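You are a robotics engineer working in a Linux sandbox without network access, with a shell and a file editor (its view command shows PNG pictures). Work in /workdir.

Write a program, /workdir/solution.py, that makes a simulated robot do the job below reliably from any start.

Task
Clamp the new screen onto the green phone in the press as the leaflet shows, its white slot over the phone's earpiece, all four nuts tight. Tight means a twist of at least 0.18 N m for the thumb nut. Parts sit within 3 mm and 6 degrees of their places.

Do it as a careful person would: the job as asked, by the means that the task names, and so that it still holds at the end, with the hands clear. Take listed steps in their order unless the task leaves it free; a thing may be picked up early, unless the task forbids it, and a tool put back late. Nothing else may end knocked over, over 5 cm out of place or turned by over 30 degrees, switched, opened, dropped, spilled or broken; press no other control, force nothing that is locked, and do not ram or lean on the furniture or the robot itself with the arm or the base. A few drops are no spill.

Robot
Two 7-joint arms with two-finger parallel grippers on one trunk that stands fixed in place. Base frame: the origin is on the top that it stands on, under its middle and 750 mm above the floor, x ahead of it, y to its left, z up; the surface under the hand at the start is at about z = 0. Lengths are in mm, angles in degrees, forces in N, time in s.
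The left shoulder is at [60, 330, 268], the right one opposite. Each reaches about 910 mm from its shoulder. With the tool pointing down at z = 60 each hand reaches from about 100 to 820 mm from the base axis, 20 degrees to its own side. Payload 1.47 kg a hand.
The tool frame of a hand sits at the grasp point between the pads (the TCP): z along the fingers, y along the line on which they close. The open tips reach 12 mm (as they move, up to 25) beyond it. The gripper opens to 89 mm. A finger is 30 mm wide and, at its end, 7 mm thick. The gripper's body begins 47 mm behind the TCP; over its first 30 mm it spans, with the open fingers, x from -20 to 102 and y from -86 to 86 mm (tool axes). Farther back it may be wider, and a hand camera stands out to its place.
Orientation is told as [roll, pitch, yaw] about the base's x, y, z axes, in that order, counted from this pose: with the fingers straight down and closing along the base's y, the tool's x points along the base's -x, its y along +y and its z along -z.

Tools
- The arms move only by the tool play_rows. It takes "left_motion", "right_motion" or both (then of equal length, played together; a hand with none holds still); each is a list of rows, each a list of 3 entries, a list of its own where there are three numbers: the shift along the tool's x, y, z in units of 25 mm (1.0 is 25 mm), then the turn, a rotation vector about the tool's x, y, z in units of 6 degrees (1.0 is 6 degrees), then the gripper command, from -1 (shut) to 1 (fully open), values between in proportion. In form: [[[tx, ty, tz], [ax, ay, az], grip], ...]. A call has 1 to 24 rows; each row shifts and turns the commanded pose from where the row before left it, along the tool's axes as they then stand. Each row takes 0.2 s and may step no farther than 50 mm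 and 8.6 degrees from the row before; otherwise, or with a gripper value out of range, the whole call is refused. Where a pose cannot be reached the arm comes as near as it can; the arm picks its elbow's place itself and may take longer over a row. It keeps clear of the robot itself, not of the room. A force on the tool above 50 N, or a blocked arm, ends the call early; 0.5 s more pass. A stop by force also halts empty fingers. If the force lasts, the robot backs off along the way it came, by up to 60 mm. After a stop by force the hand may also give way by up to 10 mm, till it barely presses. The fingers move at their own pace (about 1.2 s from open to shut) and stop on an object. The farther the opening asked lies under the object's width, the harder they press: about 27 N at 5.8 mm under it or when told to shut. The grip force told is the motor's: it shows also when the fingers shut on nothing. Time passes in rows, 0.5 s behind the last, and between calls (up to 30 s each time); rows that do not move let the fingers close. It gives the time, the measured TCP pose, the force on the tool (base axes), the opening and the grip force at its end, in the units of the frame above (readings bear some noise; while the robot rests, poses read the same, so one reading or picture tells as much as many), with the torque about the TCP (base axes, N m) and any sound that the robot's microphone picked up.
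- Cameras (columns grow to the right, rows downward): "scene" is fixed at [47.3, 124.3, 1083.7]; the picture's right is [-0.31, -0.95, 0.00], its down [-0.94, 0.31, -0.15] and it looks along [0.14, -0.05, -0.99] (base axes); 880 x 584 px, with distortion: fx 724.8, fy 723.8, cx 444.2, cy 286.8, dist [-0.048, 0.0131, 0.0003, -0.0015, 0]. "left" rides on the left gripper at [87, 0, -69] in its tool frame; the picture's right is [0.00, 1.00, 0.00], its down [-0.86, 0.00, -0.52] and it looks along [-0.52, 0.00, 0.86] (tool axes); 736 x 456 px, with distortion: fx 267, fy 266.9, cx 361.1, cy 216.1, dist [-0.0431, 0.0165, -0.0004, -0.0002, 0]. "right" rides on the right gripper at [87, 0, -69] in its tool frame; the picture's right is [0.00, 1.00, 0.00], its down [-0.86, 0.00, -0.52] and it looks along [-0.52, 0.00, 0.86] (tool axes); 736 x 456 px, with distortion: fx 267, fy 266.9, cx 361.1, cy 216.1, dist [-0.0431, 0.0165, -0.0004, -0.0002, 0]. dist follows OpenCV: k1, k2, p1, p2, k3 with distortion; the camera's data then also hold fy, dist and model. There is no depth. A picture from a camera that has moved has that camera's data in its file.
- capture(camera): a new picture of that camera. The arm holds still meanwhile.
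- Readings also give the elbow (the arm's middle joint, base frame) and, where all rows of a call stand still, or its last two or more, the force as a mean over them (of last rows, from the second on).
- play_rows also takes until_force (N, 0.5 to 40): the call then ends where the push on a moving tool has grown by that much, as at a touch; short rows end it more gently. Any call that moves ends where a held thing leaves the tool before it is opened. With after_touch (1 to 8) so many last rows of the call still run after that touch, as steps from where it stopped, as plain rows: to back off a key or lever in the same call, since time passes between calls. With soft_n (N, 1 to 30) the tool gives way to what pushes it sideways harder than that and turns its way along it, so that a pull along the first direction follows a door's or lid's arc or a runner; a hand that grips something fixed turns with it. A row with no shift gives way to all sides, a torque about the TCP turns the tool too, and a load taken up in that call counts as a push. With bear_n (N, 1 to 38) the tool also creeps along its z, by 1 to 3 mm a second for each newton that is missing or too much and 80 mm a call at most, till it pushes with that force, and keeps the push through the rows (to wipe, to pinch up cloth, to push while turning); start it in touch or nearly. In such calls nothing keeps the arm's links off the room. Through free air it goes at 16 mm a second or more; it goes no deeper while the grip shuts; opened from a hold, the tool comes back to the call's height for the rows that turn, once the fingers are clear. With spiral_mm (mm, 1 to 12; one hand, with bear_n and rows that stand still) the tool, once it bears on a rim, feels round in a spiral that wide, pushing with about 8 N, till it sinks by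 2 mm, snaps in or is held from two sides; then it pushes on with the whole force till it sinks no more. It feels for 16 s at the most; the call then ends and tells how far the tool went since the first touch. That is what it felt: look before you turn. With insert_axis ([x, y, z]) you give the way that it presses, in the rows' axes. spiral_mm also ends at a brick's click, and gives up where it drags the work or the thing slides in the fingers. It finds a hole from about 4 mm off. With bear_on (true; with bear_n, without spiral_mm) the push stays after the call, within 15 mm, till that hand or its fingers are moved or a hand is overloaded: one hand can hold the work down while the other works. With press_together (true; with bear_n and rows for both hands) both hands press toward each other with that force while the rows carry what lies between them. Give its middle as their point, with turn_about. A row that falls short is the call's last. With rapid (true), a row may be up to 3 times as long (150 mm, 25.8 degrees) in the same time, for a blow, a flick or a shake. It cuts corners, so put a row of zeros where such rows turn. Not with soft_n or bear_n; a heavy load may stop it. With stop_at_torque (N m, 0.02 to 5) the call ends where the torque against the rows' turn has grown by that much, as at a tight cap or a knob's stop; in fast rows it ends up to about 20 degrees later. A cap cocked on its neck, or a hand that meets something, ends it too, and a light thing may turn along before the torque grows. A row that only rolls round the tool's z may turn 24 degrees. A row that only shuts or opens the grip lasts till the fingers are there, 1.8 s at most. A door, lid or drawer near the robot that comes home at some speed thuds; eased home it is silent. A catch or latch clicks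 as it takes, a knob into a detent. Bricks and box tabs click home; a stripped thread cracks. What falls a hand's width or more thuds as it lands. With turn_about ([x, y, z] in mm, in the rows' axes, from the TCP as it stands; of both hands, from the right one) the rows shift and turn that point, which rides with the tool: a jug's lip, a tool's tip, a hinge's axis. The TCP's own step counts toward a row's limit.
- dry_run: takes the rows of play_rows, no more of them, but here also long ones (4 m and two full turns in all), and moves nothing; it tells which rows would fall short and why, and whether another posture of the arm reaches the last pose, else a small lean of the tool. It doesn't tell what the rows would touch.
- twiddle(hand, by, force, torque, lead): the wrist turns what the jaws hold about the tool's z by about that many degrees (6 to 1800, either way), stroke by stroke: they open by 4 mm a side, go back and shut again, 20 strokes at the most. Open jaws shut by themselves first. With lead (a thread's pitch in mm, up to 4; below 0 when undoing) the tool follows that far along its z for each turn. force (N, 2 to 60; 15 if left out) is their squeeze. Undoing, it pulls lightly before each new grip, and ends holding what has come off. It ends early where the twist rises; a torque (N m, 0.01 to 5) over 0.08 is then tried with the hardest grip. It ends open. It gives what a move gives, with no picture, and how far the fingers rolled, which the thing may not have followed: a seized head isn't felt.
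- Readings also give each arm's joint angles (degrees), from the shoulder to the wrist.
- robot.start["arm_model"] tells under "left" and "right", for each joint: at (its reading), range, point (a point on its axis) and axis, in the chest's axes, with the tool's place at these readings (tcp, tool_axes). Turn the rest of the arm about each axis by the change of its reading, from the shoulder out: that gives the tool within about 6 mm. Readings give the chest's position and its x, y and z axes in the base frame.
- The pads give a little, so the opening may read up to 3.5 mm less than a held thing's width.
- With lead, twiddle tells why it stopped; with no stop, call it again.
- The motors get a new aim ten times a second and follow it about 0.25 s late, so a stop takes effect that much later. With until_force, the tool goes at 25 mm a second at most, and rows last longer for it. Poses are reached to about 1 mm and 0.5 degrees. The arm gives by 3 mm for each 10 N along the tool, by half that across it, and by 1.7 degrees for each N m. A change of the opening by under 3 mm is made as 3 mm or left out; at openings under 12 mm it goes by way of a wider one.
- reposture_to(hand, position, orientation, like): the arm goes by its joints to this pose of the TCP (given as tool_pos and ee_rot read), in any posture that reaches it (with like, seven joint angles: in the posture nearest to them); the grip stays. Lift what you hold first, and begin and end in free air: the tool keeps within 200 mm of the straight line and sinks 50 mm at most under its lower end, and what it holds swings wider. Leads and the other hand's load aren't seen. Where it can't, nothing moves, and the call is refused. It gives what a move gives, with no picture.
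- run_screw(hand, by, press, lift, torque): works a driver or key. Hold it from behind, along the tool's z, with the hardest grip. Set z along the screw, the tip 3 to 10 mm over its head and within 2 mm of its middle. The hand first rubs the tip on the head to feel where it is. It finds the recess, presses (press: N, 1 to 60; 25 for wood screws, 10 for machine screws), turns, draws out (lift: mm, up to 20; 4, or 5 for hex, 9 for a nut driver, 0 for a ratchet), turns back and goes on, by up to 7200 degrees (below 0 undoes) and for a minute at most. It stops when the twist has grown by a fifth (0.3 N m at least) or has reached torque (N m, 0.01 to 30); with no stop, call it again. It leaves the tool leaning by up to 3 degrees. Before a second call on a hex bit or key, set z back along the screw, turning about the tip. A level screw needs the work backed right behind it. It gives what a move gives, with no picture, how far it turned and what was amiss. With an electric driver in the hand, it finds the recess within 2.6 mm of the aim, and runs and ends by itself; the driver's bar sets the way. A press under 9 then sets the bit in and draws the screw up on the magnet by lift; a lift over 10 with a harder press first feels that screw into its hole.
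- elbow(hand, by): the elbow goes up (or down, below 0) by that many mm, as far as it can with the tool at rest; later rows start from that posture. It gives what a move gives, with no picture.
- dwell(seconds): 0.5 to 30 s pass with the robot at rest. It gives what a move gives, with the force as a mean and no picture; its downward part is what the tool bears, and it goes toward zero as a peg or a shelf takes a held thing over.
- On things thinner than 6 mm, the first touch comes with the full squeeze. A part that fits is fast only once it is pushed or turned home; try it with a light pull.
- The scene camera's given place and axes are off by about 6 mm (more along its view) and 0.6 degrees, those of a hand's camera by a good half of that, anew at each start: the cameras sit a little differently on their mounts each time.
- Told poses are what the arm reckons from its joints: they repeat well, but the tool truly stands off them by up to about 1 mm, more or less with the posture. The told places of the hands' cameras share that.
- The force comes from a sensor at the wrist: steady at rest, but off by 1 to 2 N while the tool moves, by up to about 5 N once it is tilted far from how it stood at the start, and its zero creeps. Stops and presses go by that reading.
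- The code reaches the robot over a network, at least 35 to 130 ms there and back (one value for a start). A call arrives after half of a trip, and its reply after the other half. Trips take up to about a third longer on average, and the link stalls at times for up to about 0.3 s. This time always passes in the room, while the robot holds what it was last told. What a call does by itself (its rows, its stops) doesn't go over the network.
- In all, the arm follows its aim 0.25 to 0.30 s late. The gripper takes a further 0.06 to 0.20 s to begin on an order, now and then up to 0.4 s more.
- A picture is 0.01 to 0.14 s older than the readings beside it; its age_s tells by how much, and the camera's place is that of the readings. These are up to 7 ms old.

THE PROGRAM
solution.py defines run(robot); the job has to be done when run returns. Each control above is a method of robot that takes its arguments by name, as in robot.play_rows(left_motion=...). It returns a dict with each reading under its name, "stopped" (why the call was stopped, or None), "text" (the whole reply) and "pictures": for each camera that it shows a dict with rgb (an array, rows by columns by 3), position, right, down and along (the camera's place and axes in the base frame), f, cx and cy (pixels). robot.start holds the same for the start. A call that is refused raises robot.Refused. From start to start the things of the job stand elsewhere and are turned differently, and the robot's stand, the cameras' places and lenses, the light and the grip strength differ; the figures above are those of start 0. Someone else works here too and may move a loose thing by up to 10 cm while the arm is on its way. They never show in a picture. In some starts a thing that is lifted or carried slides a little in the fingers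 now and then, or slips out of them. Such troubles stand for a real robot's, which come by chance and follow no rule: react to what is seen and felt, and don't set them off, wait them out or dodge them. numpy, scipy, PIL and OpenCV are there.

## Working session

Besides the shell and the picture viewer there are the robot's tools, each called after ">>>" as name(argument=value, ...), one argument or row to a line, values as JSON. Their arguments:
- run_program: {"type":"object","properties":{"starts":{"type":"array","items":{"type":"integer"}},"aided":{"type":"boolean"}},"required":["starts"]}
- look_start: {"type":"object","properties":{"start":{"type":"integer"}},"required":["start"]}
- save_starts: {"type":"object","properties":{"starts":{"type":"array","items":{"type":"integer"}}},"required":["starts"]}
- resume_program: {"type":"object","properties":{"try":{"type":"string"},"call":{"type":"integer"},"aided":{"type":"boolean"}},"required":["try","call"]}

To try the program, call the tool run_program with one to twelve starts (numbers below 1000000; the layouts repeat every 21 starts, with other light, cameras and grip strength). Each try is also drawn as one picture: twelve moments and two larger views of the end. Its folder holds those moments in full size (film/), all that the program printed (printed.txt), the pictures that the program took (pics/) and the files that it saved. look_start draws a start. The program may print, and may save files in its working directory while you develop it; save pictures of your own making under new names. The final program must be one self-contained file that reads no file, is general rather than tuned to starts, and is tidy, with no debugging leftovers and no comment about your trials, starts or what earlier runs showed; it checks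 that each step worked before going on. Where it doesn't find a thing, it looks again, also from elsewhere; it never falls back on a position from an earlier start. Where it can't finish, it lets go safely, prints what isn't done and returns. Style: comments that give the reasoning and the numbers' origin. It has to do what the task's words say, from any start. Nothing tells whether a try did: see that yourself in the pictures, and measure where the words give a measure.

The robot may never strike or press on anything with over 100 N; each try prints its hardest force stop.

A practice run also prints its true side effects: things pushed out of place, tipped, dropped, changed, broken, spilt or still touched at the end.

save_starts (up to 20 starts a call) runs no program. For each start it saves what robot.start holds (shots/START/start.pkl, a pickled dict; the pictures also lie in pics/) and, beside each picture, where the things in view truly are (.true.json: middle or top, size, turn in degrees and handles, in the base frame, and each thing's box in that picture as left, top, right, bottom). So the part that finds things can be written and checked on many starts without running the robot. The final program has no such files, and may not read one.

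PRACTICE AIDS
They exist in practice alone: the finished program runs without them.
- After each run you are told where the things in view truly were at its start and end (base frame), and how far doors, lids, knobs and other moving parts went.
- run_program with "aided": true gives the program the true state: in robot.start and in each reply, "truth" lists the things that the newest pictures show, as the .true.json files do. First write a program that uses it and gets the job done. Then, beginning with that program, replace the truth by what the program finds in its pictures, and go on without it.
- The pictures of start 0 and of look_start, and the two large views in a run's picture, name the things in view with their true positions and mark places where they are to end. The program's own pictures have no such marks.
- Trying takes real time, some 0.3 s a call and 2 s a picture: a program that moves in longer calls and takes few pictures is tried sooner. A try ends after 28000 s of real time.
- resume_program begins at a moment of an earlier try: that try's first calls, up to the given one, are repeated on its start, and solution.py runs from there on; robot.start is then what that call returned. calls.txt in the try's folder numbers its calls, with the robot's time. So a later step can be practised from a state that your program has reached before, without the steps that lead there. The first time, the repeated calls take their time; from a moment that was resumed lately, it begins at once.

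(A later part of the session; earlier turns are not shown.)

```bash
cd /workdir; ls; wc -l src/*.py dev/*.py dev/*.sh; cat src/a_geometry.py src/b_shapes.py
```

```text
__pycache__
bak
dev
pics
runs
shots
show_truth.py
solution.py
src
start0
   116 src/a_geometry.py
   171 src/b_shapes.py
   232 src/c_vision.py
   260 src/d_finding.py
   145 src/e_room.py
   267 src/f_arms.py
   211 src/g_plans.py
   169 src/h_bench.py
    77 src/i_planner.py
   156 src/j_errand.py
   104 src/k_job.py
     9 dev/calls.py
    85 dev/core0.py
    15 dev/e1.py
    30 dev/e10.py
    45 dev/e2.py
    34 dev/e3.py
    23 dev/e4.py
    26 dev/e5.py
    39 dev/e6.py
    25 dev/e7.py
    28 dev/e8.py
    41 dev/e9.py
    49 dev/lib.py
    66 dev/mlib.py
    11 dev/pics.py
    52 dev/replay.py
     6 dev/resume.py
     9 dev/sheet.py
    26 dev/t1.py
     9 dev/t10.py
    30 dev/t11.py
    11 dev/t12.py
    27 dev/t13.py
    17 dev/t2.py
    22 dev/t3.py
    23 dev/t4.py
    34 dev/t5.py
    34 dev/t6.py
     7 dev/t7.py
    19 dev/t8.py
    10 dev/t9.py
    71 dev/tail.py
     6 dev/build.sh
     2 dev/mk.sh
     3 dev/nt.sh
     4 dev/sum.sh
  2856 total
import collections
import contextlib
import functools
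import itertools

import cv2
import numpy as np
from scipy import ndimage
from scipy.spatial import ConvexHull
from scipy.spatial.transform import Rotation


# --------------------------------------------------------------------------------------
# Poses: 4 x 4 matrices, in mm; angles are in degrees throughout.
# --------------------------------------------------------------------------------------

def frame(position=(0, 0, 0), axes=None):
    pose = np.eye(4)
    pose[:3, 3] = position
    if axes is not None:
        pose[:3, :3] = axes
    return pose


def shift(x=0.0, y=0.0, z=0.0):
    return frame((x, y, z))


def twist(motion):
    """A pose from six numbers: a shift and a rotation vector."""
    return frame(motion[:3], cv2.Rodrigues(np.radians(np.array(motion[3:], float)))[0])


def untwist(pose):
    return np.r_[pose[:3, 3], Rotation.from_matrix(pose[:3, :3]).as_rotvec(degrees=True)]


def turn(x=0.0, y=0.0, z=0.0):
    return twist((0, 0, 0, x, y, z))


def upright(x, y, yaw=0.0, z=0.0):
    return twist((x, y, z, 0, 0, yaw))


def inverse(pose):
    return np.linalg.inv(pose)


def apply(pose, points):
    return np.asarray(points, float) @ pose[:3, :3].T + pose[:3, 3]


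def place_of(pose):
    return pose[:3, 3]


def yaw_of(pose):
    return np.degrees(np.arctan2(pose[1, 0], pose[0, 0]))


def lean_of(pose):
    """How far a pose's z axis is from the vertical, up or down."""
    return np.degrees(np.arccos(min(1.0, abs(pose[2, 2]))))


def wrap(angle, period=360.0):
    return (angle + period / 2) % period - period / 2


def norm(vectors):
    return np.linalg.norm(vectors, axis=-1)


def unit(vectors):
    return vectors / np.maximum(norm(vectors), 1e-9)[..., None]


def apart(a, b):
    """The distance and the angle between two poses."""
    step = untwist(inverse(a) @ b)
    return norm(step[:3]), norm(step[3:])


def blend(a, b, share):
    return a @ twist(share * untwist(inverse(a) @ b))


def raised(pose, by):
    return shift(z=by) @ pose


def at_least(pose, z):
    return raised(pose, max(z - pose[2, 3], 0))


def backed(tool, by):
    """A tool's pose drawn back along its fingers."""
    return tool @ shift(z=-by)


def ramp(value, zero, one):
    """A soft threshold: 0 at `zero` and beyond, 1 at `one` and beyond."""
    return np.clip((value - zero) / (one - zero), 0, 1)


# The tool with its fingers straight down, from which the robot counts its orientation.
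DOWN = turn(y=180)


def tool_pose(position, roll_pitch_yaw):
    return frame(position, Rotation.from_euler('xyz', roll_pitch_yaw, degrees=True).as_matrix()) @ DOWN


def roll_pitch_yaw(pose):
    return Rotation.from_matrix((pose @ DOWN)[:3, :3]).as_euler('xyz', degrees=True)


# --------------------------------------------------------------------------------------
# Shapes. All sizes were measured in close pictures of the kit and of the hand.
# --------------------------------------------------------------------------------------

def oblong(length, width, radius=0.0, at=(0, 0)):
    """The outline of a rectangle with rounded corners, anticlockwise."""
    points = []
    for k, (sx, sy) in enumerate(((1, 1), (-1, 1), (-1, -1), (1, -1))):
        for angle in np.radians(90 * k + np.linspace(0, 90, 4 if radius else 1)):
            points.append((sx * (length / 2 - radius) + radius * np.cos(angle),
                           sy * (width / 2 - radius) + radius * np.sin(angle)))
    return np.array(points) + at


def disc(diameter, at=(0, 0), sides=24):
    """A polygon whose sides, where edges are sampled, touch the circle."""
    angles = np.arange(sides) * 2 * np.pi / sides
    return diameter / 2 / np.cos(np.pi / sides) * np.c_[np.cos(angles), np.sin(angles)] + at


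def at_height(outline, z):
    return np.c_[outline, np.full(len(outline), float(z))]


def prism(outline, low, high):
    return np.r_[at_height(outline, low), at_height(outline, high)]


class Shape:
    """Convex solids, which hide and obstruct, and samples of the edges that pictures show.

    An edge sample is a point, the edge's direction, the normals of the two faces that meet
    there, and 1 if the edge is sharp or 0 if it shows only as an outline.
    """

    def __init__(self, spacing=4.0):
        self.spacing = spacing
        self.corners, self.planes = [], []
        self.edges = np.zeros((0, 13))

    def solid(self, corners):
        self.corners.append(corners)
        self.planes.append(np.unique(ConvexHull(corners).equations.round(6), axis=0))
        return self

    def edge(self, a, b, normal1, normal2, sharp=1):
        # Long edges are sampled more thinly, so that short ones keep their say in a fit.
        count = int(np.clip(round(norm(b - a) / self.spacing), 1, 14))
        points = a + (b - a) * ((np.arange(count) + 0.5) / count)[:, None]
        rest = np.r_[unit(b - a), normal1, normal2, sharp]
        self.edges = np.r_[self.edges, np.c_[points, np.tile(rest, (count, 1))]]

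    def walls(self, *levels):
        """The edges of an upright body that is given as (outline, z) from its foot up."""
        rings = [at_height(outline, z) for outline, z in levels]
        count = len(rings[0])
        sides = [unit(np.cross(np.roll(a, -1, 0) - a, b - a)) for a, b in zip(rings, rings[1:])]
        faces = [np.tile((0, 0, -1), (count, 1))] + sides + [np.tile((0, 0, 1), (count, 1))]
        for k, ring in enumerate(rings):
            for i in range(count):
                j = (i + 1) % count
                if faces[k][i] @ faces[k + 1][i] < 0.99:
                    self.edge(ring[i], ring[j], faces[k][i], faces[k + 1][i])
                if k and ring[0, 2] - rings[k - 1][0, 2] > 3:
                    self.edge(rings[k - 1][j], ring[j], faces[k][i], faces[k][j],
                              faces[k][i] @ faces[k][j] < 0.5)
        return self

    def body(self, *levels):
        return self.solid(np.concatenate([at_height(*level) for level in levels])).walls(*levels)

    def block(self, outline, low, high):
        return self.body((outline, low), (outline, high))

    def mark(self, outline, z, facing=1):
        """The rim of a hole or of a patch on a face that looks up (or down)."""
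        rim = at_height(outline, z)
        for a, b in zip(rim, np.roll(rim, -1, 0)):
            self.edge(a, b, (0, 0, facing), (0, 0, facing))
        return self

    def hides(self, eye, points):
        """Which of the points lie in or behind a solid, seen from `eye` (all in own axes)."""
        hidden = np.zeros(len(points), bool)
        for planes in self.planes:
            # Shrunk by 0.3 mm, so that a solid doesn't hide the edges on its own faces.
            start = planes[:, :3] @ eye + planes[:, 3] + 0.3
            rate = (points - eye) @ planes[:, :3].T
            rate[abs(rate) < 1e-9] = 1e-9
            enter = np.where(rate < 0, -start / rate, 0).max(1)
            leave = np.where(rate > 0, -start / rate, 1).min(1)
            hidden |= np.maximum(enter, 0) < np.minimum(leave, 1)
        return hidden


BASE_TOP, PEG_TOP, STUD_TOP = 14.0, 27.0, 64.0
CORNERS = ((1, 1), (-1, 1), (-1, -1), (1, -1))
PEGS = np.array(CORNERS) * (75.5, 40.5)
STUDS = np.array(CORNERS) * (40.0, 48.0)


def press_shape():
    shape = Shape().block(oblong(190, 130, 6), 0, BASE_TOP)
    for peg, stud in zip(PEGS, STUDS):
        shape.body((oblong(8, 8, at=peg), BASE_TOP), (oblong(8, 8, at=peg), PEG_TOP - 2),
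                   (oblong(6, 6, at=peg), PEG_TOP))
        shape.body((disc(7.5, stud, 12), BASE_TOP), (disc(7.5, stud, 12), STUD_TOP - 2),
                   (disc(6, stud, 12), STUD_TOP))
    return shape


def stop_shape():
    """A square socket at the origin; its arms reach along -x and -y and are chamfered inside."""
    def outline(inner):
        return np.array([(8, 8), (-8, 8), (-8, 1), (-24, 1), (-24, inner), (inner, inner),
                         (inner, -24), (1, -24), (1, -8), (8, -8)], float)
    shape = Shape(2.5).walls((outline(-8), 0), (outline(-8), 16.6), (outline(-5.6), 19))
    for block in (oblong(16, 16), oblong(25, 9, at=(-11.5, -3.5)), oblong(9, 25, at=(-3.5, -11.5))):
        shape.solid(np.r_[prism(block, 0, 16.6), at_height(np.where(block == -8, -5.6, block), 19)])
    return shape.mark(oblong(8.4, 8.4), 19).mark(oblong(8.4, 8.4), 0, -1)


def holed(shape, diameter, height, places=((0, 0),)):
    for at in places:
        shape.mark(disc(diameter, at, 16), height).mark(disc(diameter, at, 16), 0, -1)
    return shape


PANEL, BATTERY = oblong(104, 54, at=(-7.7, 0)), oblong(24, 14, at=(-31.7, 0))
EARPIECE, SLOT = oblong(5, 18, at=(57.7, 0)), oblong(3.2, 18, at=(57.8, 0))
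SHAPES = {
    'press': press_shape(),
    'stop': stop_shape(),
    'pad': Shape().block(oblong(132, 62, 4), 0, 6),
    'phone': Shape().block(oblong(134, 64, 7), 0, 8).mark(PANEL, 6.5).mark(BATTERY, 6.5).mark(EARPIECE, 6.5),
    'screen': Shape().block(oblong(131, 61, 6), 0, 2).mark(SLOT, 2),
    'plate': Shape().block(oblong(132, 62, 4), 0, 10),
    'bar': holed(Shape().block(oblong(124, 24), 0, 12), 10, 12, ((48, 0), (-48, 0))),
    'washer': holed(Shape().block(disc(20), 0, 4), 9, 4),
    'nut': holed(Shape().block(disc(16), 0, 6).block(disc(28), 6, 16), 8.8, 16),
}

OPEN = 89.0


def tip_reach(opening):
    """How far the tips stand beyond the TCP: the fingers swing on links of 55 mm."""
    return np.sqrt(55 ** 2 - ((opening - 17.9) / 2) ** 2) - 29.6


def finger_sections(opening):
    """A finger's sections from its tip up, as (half width, inner y, outer y, z) at both ends."""
    y, z = opening / 2, tip_reach(opening)
    return (((15, y, y + 7.5, z), (15, y, y + 7.5, z - 7)),
            ((15, y, y + 14, z - 7), (15, y, y + 17, z - 42)),
            ((19, y, y + 17, z - 42), (19, y, y + 36, z - 62)),
            ((19, y, y + 36, z - 62), (19, min(y, 20), y + 42, -77)))


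@functools.lru_cache(maxsize=None)
def hand_shape(opening, margin=1.5):
    """What of the hand its own camera sees, grown by a margin, in the tool frame."""
    shape = Shape().solid(prism(oblong(66 + 2 * margin, 120), -140, margin - 47))
    for side in (1, -1):
        for section in finger_sections(opening):
            shape.solid(np.array([(sx * (half + margin), side * y, z + grow * margin)
                                  for (half, inner, outer, z), grow in zip(section, (1, -1))
                                  for sx in (1, -1) for y in (inner - margin, outer + margin)]))
    return shape
```

```bash
cd /workdir; cat src/c_vision.py src/d_finding.py
```

```text
# --------------------------------------------------------------------------------------
# Pictures, and fitting shapes to their edges.
# --------------------------------------------------------------------------------------

# A hand's camera in the tool frame, as the robot's readings give it.
CAMERA = frame((87, 0, -70), np.array([(0, 1, 0), (-0.8560, 0, -0.5170), (-0.5170, 0, 0.8560)]).T)


class Mount:
    """What is learnt of a hand's camera: how it sits, how the arm stands off, how it sees the wood."""

    def __init__(self):
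        self.camera, self.arm = np.eye(4), np.eye(4)
        self.known = False
        self.wood = None


class View:
    """A picture of a hand's camera."""

    def __init__(self, picture, mount, opening):
        self.rgb = picture['rgb']
        axes = np.array([picture['right'], picture['down'], picture['along']]).T
        self.told = frame(picture['position'], Rotation.from_matrix(axes).as_matrix())
        self.mount, self.opening = mount, opening
        self.focal = np.array([picture['f'], picture.get('fy', picture['f'])])
        self.centre = np.array([picture['cx'], picture['cy']])
        self.distortion = picture.get('dist', (0, 0, 0, 0, 0))
        # Blur mixes light, not pixel values: only in linear light does an edge stay in its place.
        self.light = cv2.GaussianBlur((self.rgb.astype(np.float32) / 255) ** 2.2, (0, 0), 0.6)
        self.cache = {}

    @property
    def pose(self):
        return self.mount.arm @ self.told @ self.mount.camera

    @property
    def tool(self):
        return self.mount.arm @ self.told @ inverse(CAMERA)

    @property
    def hand(self):
        """The hand as a thing that hides others; widely, while the camera's place on it is unsure."""
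        return hand_shape(round(self.opening), 1.5 if self.mount.known else 6.0), self.tool

    def pixels(self, points, camera=None):
        """Where points of the base frame show; those behind the camera fall far outside."""
        camera = self.pose if camera is None else camera
        seen = (points - camera[:3, 3]) @ camera[:3, :3]
        depth = np.maximum(seen[..., 2], 1e-3)
        x, y = seen[..., 0] / depth, seen[..., 1] / depth
        k1, k2, p1, p2, k3 = self.distortion
        r = np.minimum(x * x + y * y, 4.0)
        radial = 1 + r * (k1 + r * (k2 + r * k3))
        bent = np.stack([x * radial + 2 * p1 * x * y + p2 * (r + 2 * x * x),
                         y * radial + p1 * (r + 2 * y * y) + 2 * p2 * x * y], -1)
        return np.clip(self.centre + self.focal * bent, -1e4, 1e4)

    def within(self, pixels, margin=4):
        size = np.array(self.rgb.shape[1::-1])
        return ((pixels > margin) & (pixels < size - 1 - margin)).all(-1)

    def cover(self, things):
        """A picture that is 1 where the things, each a (shape, pose), stand."""
        mask = np.zeros(self.rgb.shape[:2], np.uint8)
        camera = self.pose
        for shape, pose in things:
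            for corners in shape.corners:
                # Filled with points, as the lens bends long edges and parts may lie behind it.
                pairs = corners[:, None] + (corners - corners[:, None]) * np.linspace(0, 0.5, 5)[:, None, None, None]
                points = apply(pose, (pairs if len(corners) <= 8 else corners).reshape(-1, 3))
                points = points[(points - place_of(camera)) @ camera[:3, 2] > 10]
                if len(points):
                    fill(mask, self.pixels(points, camera))
        return mask

    @property
    def open_view(self):
        """1 where the picture isn't taken up by the hand."""
        if self.cache.get('known') != self.mount.known:
            self.cache.update(known=self.mount.known, open=1 - self.cover([self.hand]).astype(np.float32))
        return self.cache['open']

    @property
    def tints(self):
        """Red over green, blue over green and brightness, as logarithms: shade changes only the last."""
        red, green, blue = cv2.split(np.log(self.light + 0.004))
        return np.dstack([red - green, blue - green, (red + green + blue) / 3])

    def colour(self, name):
        """How much each pixel looks like that stuff, from 0 to 1."""
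        if name not in self.cache:
            self.cache.update(colours(*cv2.split(self.tints - self.mount.wood)))
        return self.cache[name]


def colours(red, blue, bright):
    """Sorts tints that are taken relative to the table's wood, which undoes a camera's colour cast.

    As (red, blue) the stuffs lie at: yellow plastic and brass (0, -1.4), the pad (1.5, 0), the bars
    (-2, 1.9), the press (-0.85, 0.8), and all that is white, grey or black (-0.45, 0.6). The
    thresholds run about midway between them. Brass that glares drifts to (-0.55, 0), and the wood's
    grain runs out to (0.18, -0.32).
    """
    grain = np.clip((0.18 * red - 0.32 * blue) / 0.135, -0.3, 1)
    wood = ramp(np.hypot(red - 0.18 * grain, blue + 0.32 * grain), 0.32, 0.18)
    # Light and dark are judged against the wood nearby, since the lighting is uneven.
    bright = bright - cv2.blur(wood * bright, (101, 101)) / (cv2.blur(wood, (101, 101)) + 0.05)
    grey = ramp(np.hypot(red + 0.55, blue - 0.7), 0.6, 0.4)
    teal = grey * ramp(red, -0.55, -0.7) * ramp(bright, -2.0, -1.4)
    orange = ramp(red, 0.35, 0.55) * ramp(red, 1.3, 1.1) * ramp(blue, 0.0, -0.2)
    found = {
        'wood': wood,
        'yellow': ramp(-blue - 1.2 * np.clip(red, -0.55, 0), 0.42, 0.75) * ramp(red, 0.9, 0.6),
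        'red': ramp(red, 0.8, 1.15) * ramp(blue, -0.6, -0.35),
        'blue': ramp(blue, 1.1, 1.45),
        'teal': teal,
        'orange': orange,
        'dark': grey * ramp(bright, -1.0, -1.6),
        'light': grey * ramp(bright, -1.5, -0.9),
        'white': grey * ramp(red, -0.7, -0.55) * ramp(bright, -0.5, 0.2),
        'grey': np.maximum(grey, orange),
    }
    return {name: share.astype(np.float32) for name, share in found.items()}


def fill(mask, pixels):
    cv2.fillConvexPoly(mask, cv2.convexHull((16 * pixels).round().astype(np.int32)), 1, shift=4)


def sample(image, pixels, outside=0.0, smooth=cv2.INTER_LINEAR):
    """The image's values at an array of pixel places of two dimensions."""
    return cv2.remap(image, pixels.astype(np.float32), None, smooth,
                     borderMode=cv2.BORDER_CONSTANT, borderValue=(outside,) * 4)


def hidden_by(things, eye, points):
    hidden = np.zeros(len(points), bool)
    for shape, pose in things:
        back = inverse(pose)
        hidden |= shape.hides(apply(back, eye), apply(back, points))
    return hidden


class Sight:
    """The edges of one shape that one view shows, and where the picture has them."""

    def __init__(self, view, shape, pose, others=()):
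        self.view = view
        eye = place_of(view.pose)
        own_eye = apply(inverse(pose), eye)
        edges = shape.edges
        toward = unit(own_eye - edges[:, :3])
        facing1, facing2 = (toward * edges[:, 6:9]).sum(1), (toward * edges[:, 9:12]).sum(1)
        shows = ((facing1 > 0) != (facing2 > 0)) | ((edges[:, 12] > 0) & (np.maximum(facing1, facing2) > 0))
        self.outline = ((facing1 > 0) != (facing2 > 0))[shows]
        edges = edges[shows]
        points = apply(pose, edges[:, :3])
        clear = ~shape.hides(own_eye, edges[:, :3]) | (edges[:, 6:9] == edges[:, 9:12]).all(1)
        total = clear.sum()
        clear &= view.within(view.pixels(points)) & ~hidden_by([view.hand, *others], eye, points)
        self.share = clear.sum() / max(total, 1)
        self.points, self.ways, self.outline = edges[clear, :3], edges[clear, 3:6], self.outline[clear]
        self.weight = np.zeros(len(self.points))

    def seek(self, pose, camera, reach):
        """Finds each sample's edge in the picture, at most `reach` pixels across from it."""
        view = self.view
        pixels = view.pixels(apply(pose, self.points), camera)
        along = unit(view.pixels(apply(pose, self.points + 0.1 * self.ways), camera) - pixels)
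        self.across = along[:, ::-1] * (-1, 1)
        steps = np.arange(-reach - 1, reach + 1.01, 0.5)
        lines = pixels[:, None] + self.across[:, None] * steps[:, None]
        profile = sum(sample(view.light, lines + k * along[:, None], smooth=cv2.INTER_CUBIC) for k in (-1, 0, 1)) / 3
        # The step in the light, relative to the light there: about 1 for a plain edge.
        slope = norm(profile[:, 2:] - profile[:, :-2]) * 4 / (abs(profile.mean((1, 2)))[:, None] + 0.006) ** 0.75
        before, here, after, steps = slope[:, :-2], slope[:, 1:-1], slope[:, 2:], steps[2:-2]
        merit = np.where((here >= before) & (here > after), here * np.exp(-(steps / reach) ** 2), 0)
        best = np.arange(len(merit)), merit.argmax(1)
        bend = np.minimum(before[best] - 2 * here[best] + after[best], -1e-6)
        offset = steps[best[1]] + 0.25 * (before[best] - after[best]) / bend
        strength = np.where(merit[best] > 0, here[best], 0)
        self.weight = np.where(strength > 0.3, np.minimum(strength / 1.5, 1), 0)
        self.found = pixels + self.across * np.clip(offset, -reach, reach)[:, None]

    def misses(self, pose, camera):
        return ((self.view.pixels(apply(pose, self.points), camera) - self.found) * self.across).sum(1)


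def adjust(sights, poses, spread, reaches):
    """Finds the numbers x for which the shapes' edges lie best on the pictures' edges.

    poses(x) gives a (shape's pose, camera's pose) for each sight. `spread` is how far each
    number is expected to be from zero; zero holds it. The search narrows through `reaches`.
    """
    spread = np.array(spread, float)
    x, free = np.zeros(len(spread)), np.flatnonzero(spread)
    used = [k for k, sight in enumerate(sights) if len(sight.points)]

    def misses(x):
        pairs = poses(x)
        return np.concatenate([sights[k].misses(*pairs[k]) for k in used])

    for reach in reaches if used else ():
        pairs = poses(x)
        for k in used:
            sights[k].seek(*pairs[k], reach)
        trust = np.concatenate([sights[k].weight for k in used]) ** 2
        miss = misses(x)
        slopes = np.array([(misses(x + 0.01 * np.eye(len(x))[i]) - miss) / 0.01 for i in free]).T
        step = np.zeros(len(free))
        for _ in range(5):
            # Cauchy weights shed the samples that found another edge. A sample counts as good to a
            # pixel only, because neighbouring samples share their errors.
            weight = trust / (1 + ((miss + slopes @ step) / (reach / 4)) ** 2)
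            prior = spread[free] ** -2.0
            step = -np.linalg.solve(slopes.T @ (slopes * weight[:, None]) + np.diag(prior),
                                    slopes.T @ (weight * miss) + prior * x[free])
        x[free] += step
    return x


def agreement(sights, pose):
    """The share of the edges in view that the pictures have within a pixel of their place."""
    hits = []
    for sight in sights:
        if len(sight.points):
            sight.seek(pose, None, 2.0)
            hits.append((sight.weight > 0) & (abs(sight.misses(pose, None)) < 0.9))
    return np.concatenate(hits).mean() if hits else 0.0


# --------------------------------------------------------------------------------------
# Finding parts: colour gives places, silhouettes give the rough pose, edges the fine one.
# --------------------------------------------------------------------------------------

COLOUR = {'press': 'teal', 'stop': 'yellow', 'pad': 'red', 'phone': 'grey', 'screen': 'grey',
          'plate': 'grey', 'bar': 'blue', 'washer': 'white', 'nut': 'yellow'}
HEIGHT = {kind: max(corners[:, 2].max() for corners in shape.corners) for kind, shape in SHAPES.items()}
# The screen lies on a stand and the washers on a rail, unless they have fallen; all else lies on the table.
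LEVELS = {'screen': (12.0, 0.0), 'washer': (10.0, 0.0)}
# The part of the table that the arms reach, as (x from, x to, y from, y to).
TABLE = (-40.0, 660.0, -680.0, 780.0)


def grid(box, step, z=0.0):
    x, y = np.meshgrid(np.arange(box[0], box[1], step), np.arange(box[2], box[3], step), indexing='ij')
    return np.dstack([x, y, np.full(x.shape, z)])


def learn_wood(mount, views):
    """Most of the table in front of the robot is bare, so the median tint there is the wood's."""
    points = grid((0, 470, -450, 550), 10)
    tints = []
    for view in views:
        pixels = view.pixels(points)
        tints.append(sample(view.tints, pixels)[sample(view.open_view, pixels) > 0.99])
    mount.wood = np.median(np.concatenate(tints), 0).astype(np.float32)


def top_view(views, names, box, step, z):
    """The colours on the plane z as seen from above. Near and steep views count most; glare, the
    arms and all that is far off the plane show elsewhere in each view and are outvoted."""
    points = grid(box, step, z)
    total, sums = 1e-12, dict.fromkeys(names, 0.0)
    for view in views:
        pixels, ray = view.pixels(points), place_of(view.pose) - points
        weight = sample(view.open_view, pixels) * (ray[..., 2] / norm(ray)) ** 2 / norm(ray) ** 2
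        total = total + weight
        for name in names:
            sums[name] = sums[name] + weight * sample(view.colour(name), pixels)
    return {name: (sums[name] / total).astype(np.float32) for name in names}


def spots(image, wood, box, step, size, count, rim=6.0):
    """The best places, as (merit, x, y, yaw), for a patch of that size with wood round it.

    The size is a length and a width, or a diameter.
    """
    half = int((np.hypot(*np.resize(size, 2)) / 2 + rim) / step) + 2
    x, y = np.mgrid[-half:half + 1, -half:half + 1] * step
    yaws = range(0, 180, 5) if len(size) == 2 else (0,)
    merits = []
    for yaw in np.radians(yaws):
        along, across = x * np.cos(yaw) + y * np.sin(yaw), y * np.cos(yaw) - x * np.sin(yaw)
        out = (np.maximum(abs(along) - size[0] / 2, abs(across) - size[1] / 2) if len(size) == 2
               else np.hypot(x, y) - size[0] / 2)
        inside, around = out < -1, (out > 1.5) & (out < 1.5 + rim)
        # Other things round it count half as much against it as its own colour does.
        merits.append(cv2.filter2D(image, -1, inside / inside.sum())
                      - cv2.filter2D((image + 1 - wood) / 2, -1, around / around.sum()))
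    best, which = np.max(merits, 0), np.argmax(merits, 0)
    peaks = np.argwhere((best == ndimage.maximum_filter(best, int(1.5 * min(size) / step))) & (best > 0.25))
    found = [(best[i, j], box[0] + i * step, box[2] + j * step, yaws[which[i, j]]) for i, j in peaks]
    return sorted(found, reverse=True)[:count]


class Silhouette:
    """Tells for many poses of a part how well its outline covers its colour in one view."""

    def __init__(self, view, kind, pose, others=(), room=20.0):
        self.view, self.camera, self.shape = view, view.pose, SHAPES[kind]
        self.corners = np.concatenate(self.shape.corners)
        self.cuts = np.cumsum([len(corners) for corners in self.shape.corners])[:-1]
        near = apply(pose, self.corners)[:, None] + room * np.r_[np.eye(3), -np.eye(3)]
        pixels = view.pixels(near).reshape(-1, 2)
        self.origin, far = pixels.min(0).clip(-300, 1000), pixels.max(0).clip(-300, 1000)
        # Some 100 pixels across are enough for a rough pose, and keep the search quick.
        self.step = max(0.7, (far - self.origin).max() / 110)
        patch = self.origin + grid((0, far[1] - self.origin[1] + 1, 0, far[0] - self.origin[0] + 1),
                                   self.step)[..., 1::-1]
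        shown = view.open_view * (1 - view.cover(others)) if others else view.open_view
        self.shown = sample(shown, patch)
        self.votes = self.shown * (2 * sample(view.colour(COLOUR[kind]), patch) - 1)
        self.area = max(self.mask(pose).sum(), 1)

    def mask(self, pose):
        mask = np.zeros(self.votes.shape, np.uint8)
        pixels = (self.view.pixels(apply(pose, self.corners), self.camera) - self.origin) / self.step
        for piece in np.split(pixels, self.cuts):
            fill(mask, piece)
        return mask

    def merit(self, pose):
        return self.votes[self.mask(pose) > 0].sum() / self.area

    def match(self, pose):
        """The share of the part's colour inside its outline less that just outside: 1 at best."""
        mask = self.mask(pose)
        around = cv2.dilate(mask, np.ones((7, 7), np.uint8)) > cv2.dilate(mask, np.ones((3, 3), np.uint8))
        inside, outside = (self.votes[where].sum() / max(self.shown[where].sum(), 1) for where in (mask > 0, around))
        return (inside - outside) / 2


def climb(merit, pose, steps, halvings=3):
    """Improves a pose by trying the given steps (each a twist, in its own axes) to and fro."""
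    best, steps = merit(pose), np.array(steps, float)
    for _ in range(halvings):
        for _ in range(8):
            before = best
            for step in np.r_[steps, -steps]:
                value = merit(pose @ twist(step))
                if value > best:
                    best, pose = value, pose @ twist(step)
            if best == before:
                break
        steps = steps / 2
    return best, pose


def best_views(views, pose, count=4):
    """The views that show a place nearest and most from above."""
    point = place_of(pose)
    showing = [view for view in views if sample(view.open_view, view.pixels(point)[None, None])[0, 0] > 0.5]
    return sorted(showing, key=lambda view: norm(place_of(view.pose) - point))[:count]


def fit_edges(kind, pose, views, others=(), spread=(3, 3, 0, 0, 0, 4), reaches=(3, 2, 1.5, 1.5)):
    """The pose near the given one that the edges ask for, and how well they agree with it."""
    sights = [Sight(view, SHAPES[kind], pose, others) for view in views]
    x = adjust(sights, lambda x: [(pose @ twist(x), None)] * len(sights), spread, reaches)
    return pose @ twist(x), agreement(sights, pose @ twist(x))


def fit_lying(kind, pose, views, others=(), any_yaw=False):
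    """Fits a part that lies level near `pose`; gives its pose and a grade from 0 to 1."""
    views = best_views(views, pose)
    if not views:
        return pose, 0.0
    outlines = [Silhouette(view, kind, pose, others) for view in views]

    def merit(pose):
        return sum(outline.merit(pose) for outline in outlines)

    middle = shift(-5, -5) if kind == 'stop' else np.eye(4)
    seeds = [pose]
    if any_yaw and kind == 'stop':
        seeds = sorted((pose @ turn(z=yaw) @ inverse(middle) for yaw in range(0, 360, 20)), key=merit)[-4:]
    steps = [(3, 0, 0, 0, 0, 0), (0, 3, 0, 0, 0, 0)]
    if kind not in ('nut', 'washer'):
        steps.append((0, 0, 0, 0, 0, 10 if kind == 'stop' else 3))
    pose = max((climb(merit, seed, steps) for seed in seeds), key=lambda pair: pair[0])[1]
    if kind in ('phone', 'screen') and heading(kind, pose, views) < 0:
        pose = pose @ turn(z=180)
    # Until the cameras are calibrated, their pictures disagree by more than edges can bridge.
    pose, edges = fit_edges(kind, pose, views, others) if views[0].mount.known else (pose, 1.0)
    colour = np.mean([outline.match(pose) for outline in outlines])
    return pose, max(colour, 0) ** 2 * edges


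def patch_means(views, image, pose, outline, z):
    """The mean of image(view) over the middle of an oblong on a part, for each view that shows it."""
    spread = np.linspace(0.2, 0.8, 5)
    low, high = outline.min(0), outline.max(0)
    points = apply(pose, at_height(low + (high - low) * list(itertools.product(spread, spread)), z))
    means = []
    for view in views:
        pixels = view.pixels(points)[None]
        shown = sample(view.open_view, pixels)
        means.append((sample(image(view), pixels) * shown).sum() / shown.sum() if shown.mean() > 0.6 else np.nan)
    return np.array(means)


def face_match(kind, pose, views):
    """How much the upper face looks like that kind's, from 0 to 1."""
    def share(name, outline, pick=np.median):
        means = patch_means(views, lambda view: view.colour(name), pose, outline, HEIGHT[kind])
        return pick(means[means >= 0]) if (means >= 0).any() else 0.0

    if kind == 'phone':
        return max(share('orange', BATTERY), share('dark', oblong(4, 50, at=(49.5, 0)))) * share('light', PANEL)
    if kind == 'plate':
        return min(share('light', oblong(16, 50, at=(x, 0))) for x in (-56, -32, 0, 32, 56)) ** 2
    # Glass glares in some views, but not in all.
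    return share('dark', oblong(100, 50), max)


def heading(kind, pose, views):
    """Above 0 if the phone's earpiece or the screen's slot is at the pose's +x end, below 0 if not.

    Both are pale strips on black: the number is by how much such a strip stands out from both of
    its sides at this end rather than at the other, as a logarithm of the light.
    """
    def strip(end):
        middle, *sides = (np.log(0.004 + patch_means(views, lambda view: view.light[..., 1].copy(), end,
                                                     oblong(1.5, 18, at=(x, 0)), HEIGHT[kind]))
                          for x in (57.8, 52.0, 63.0))
        rise = middle - np.maximum(*sides)
        return max(rise[rise == rise], default=0.0)
    return max(strip(pose), 0) - max(strip(pose @ turn(z=180)), 0)


SIZES = {'teal': (190, 130), 'red': (132, 62), 'grey': (132, 62), 'blue': (124, 24), 'yellow': (27,), 'white': (20,)}


def candidates(kinds, views, box=TABLE, others=(), step=2.0):
    """All places in the box that look like one of these kinds, as (grade, kind, pose), best first."""
    names = {COLOUR[kind] for kind in kinds}
    top = top_view(views, names | {'wood'}, box, step, 9.0)
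    found = []
    for name in names:
        for _, x, y, yaw in spots(top[name], top['wood'], box, step, SIZES[name], 12 if len(SIZES[name]) == 1 else 6):
            rivals = []
            for kind, level in ((kind, level) for kind in COLOUR if COLOUR[kind] == name for level in LEVELS.get(kind, (0,))):
                pose, grade = fit_lying(kind, upright(x, y, yaw, level), views, others, True)
                if name == 'grey':
                    grade *= face_match(kind, pose, best_views(views, pose))
                rivals.append((grade, kind, pose))
            found.append(max(rivals, key=lambda rival: rival[0]))
    return sorted((entry for entry in found if entry[1] in kinds), key=lambda entry: -entry[0])


def choose(found, wanted, standing=(), least=0.15):
    """The best candidates, as many of each kind as `wanted` says, and none on another or on a standing thing."""
    chosen = []
    for grade, kind, pose in sorted(found, key=lambda entry: entry[1] != 'press'):
        above = place_of(pose)[None] * (1, 1, 0)
        if (grade > least and sum(kind == taken for taken, _ in chosen) < wanted[kind] and not hidden_by(
                [*standing, *((SHAPES[k], p) for k, p in chosen)], above[0] + (0, 0, 500), above + (0, 0, 0.5)).any()):
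            chosen.append((kind, pose))
    return chosen


def calibrate(mounts, views, things, reaches):
    """Fits the cameras' mounts and the places of things, each a (kind, pose), to all views at once.

    The spreads are those of the robot's description: a camera sits some mm and a third of a
    degree off its told place, more along its view, and an arm stands off by up to a millimetre.
    """
    sights = [(k, Sight(view, SHAPES[kind], pose)) for k, (kind, pose) in enumerate(things)
              for view in views if view.within(view.pixels(place_of(pose)))]
    sights = [(k, sight) for k, sight in sights if sight.share > 0.6]
    first = 9 * len(mounts)

    def state(x):
        return ({mount: (mount.arm @ shift(*x[9 * i + 6:9 * i + 9]), mount.camera @ twist(x[9 * i:9 * i + 6]))
                 for i, mount in enumerate(mounts)},
                [pose @ upright(*x[first + 3 * k:first + 3 * k + 3]) for k, (_, pose) in enumerate(things)])

    def poses(x):
        fitted, places = state(x)
        cameras = {view: fitted[view.mount][0] @ view.told @ fitted[view.mount][1] for view in views}
        return [(places[k], cameras[sight.view]) for k, sight in sights]

    spread = [4, 4, 7, 0.5, 0.5, 0.5, 0.7, 0.7, 0.7] * len(mounts) + [5, 5, 5] * len(things)
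    fitted, places = state(adjust([sight for _, sight in sights], poses, spread, reaches))
    for mount in mounts:
        mount.arm, mount.camera = fitted[mount]
        mount.known = True
    return [(kind, pose) for (kind, _), pose in zip(things, places)]
```

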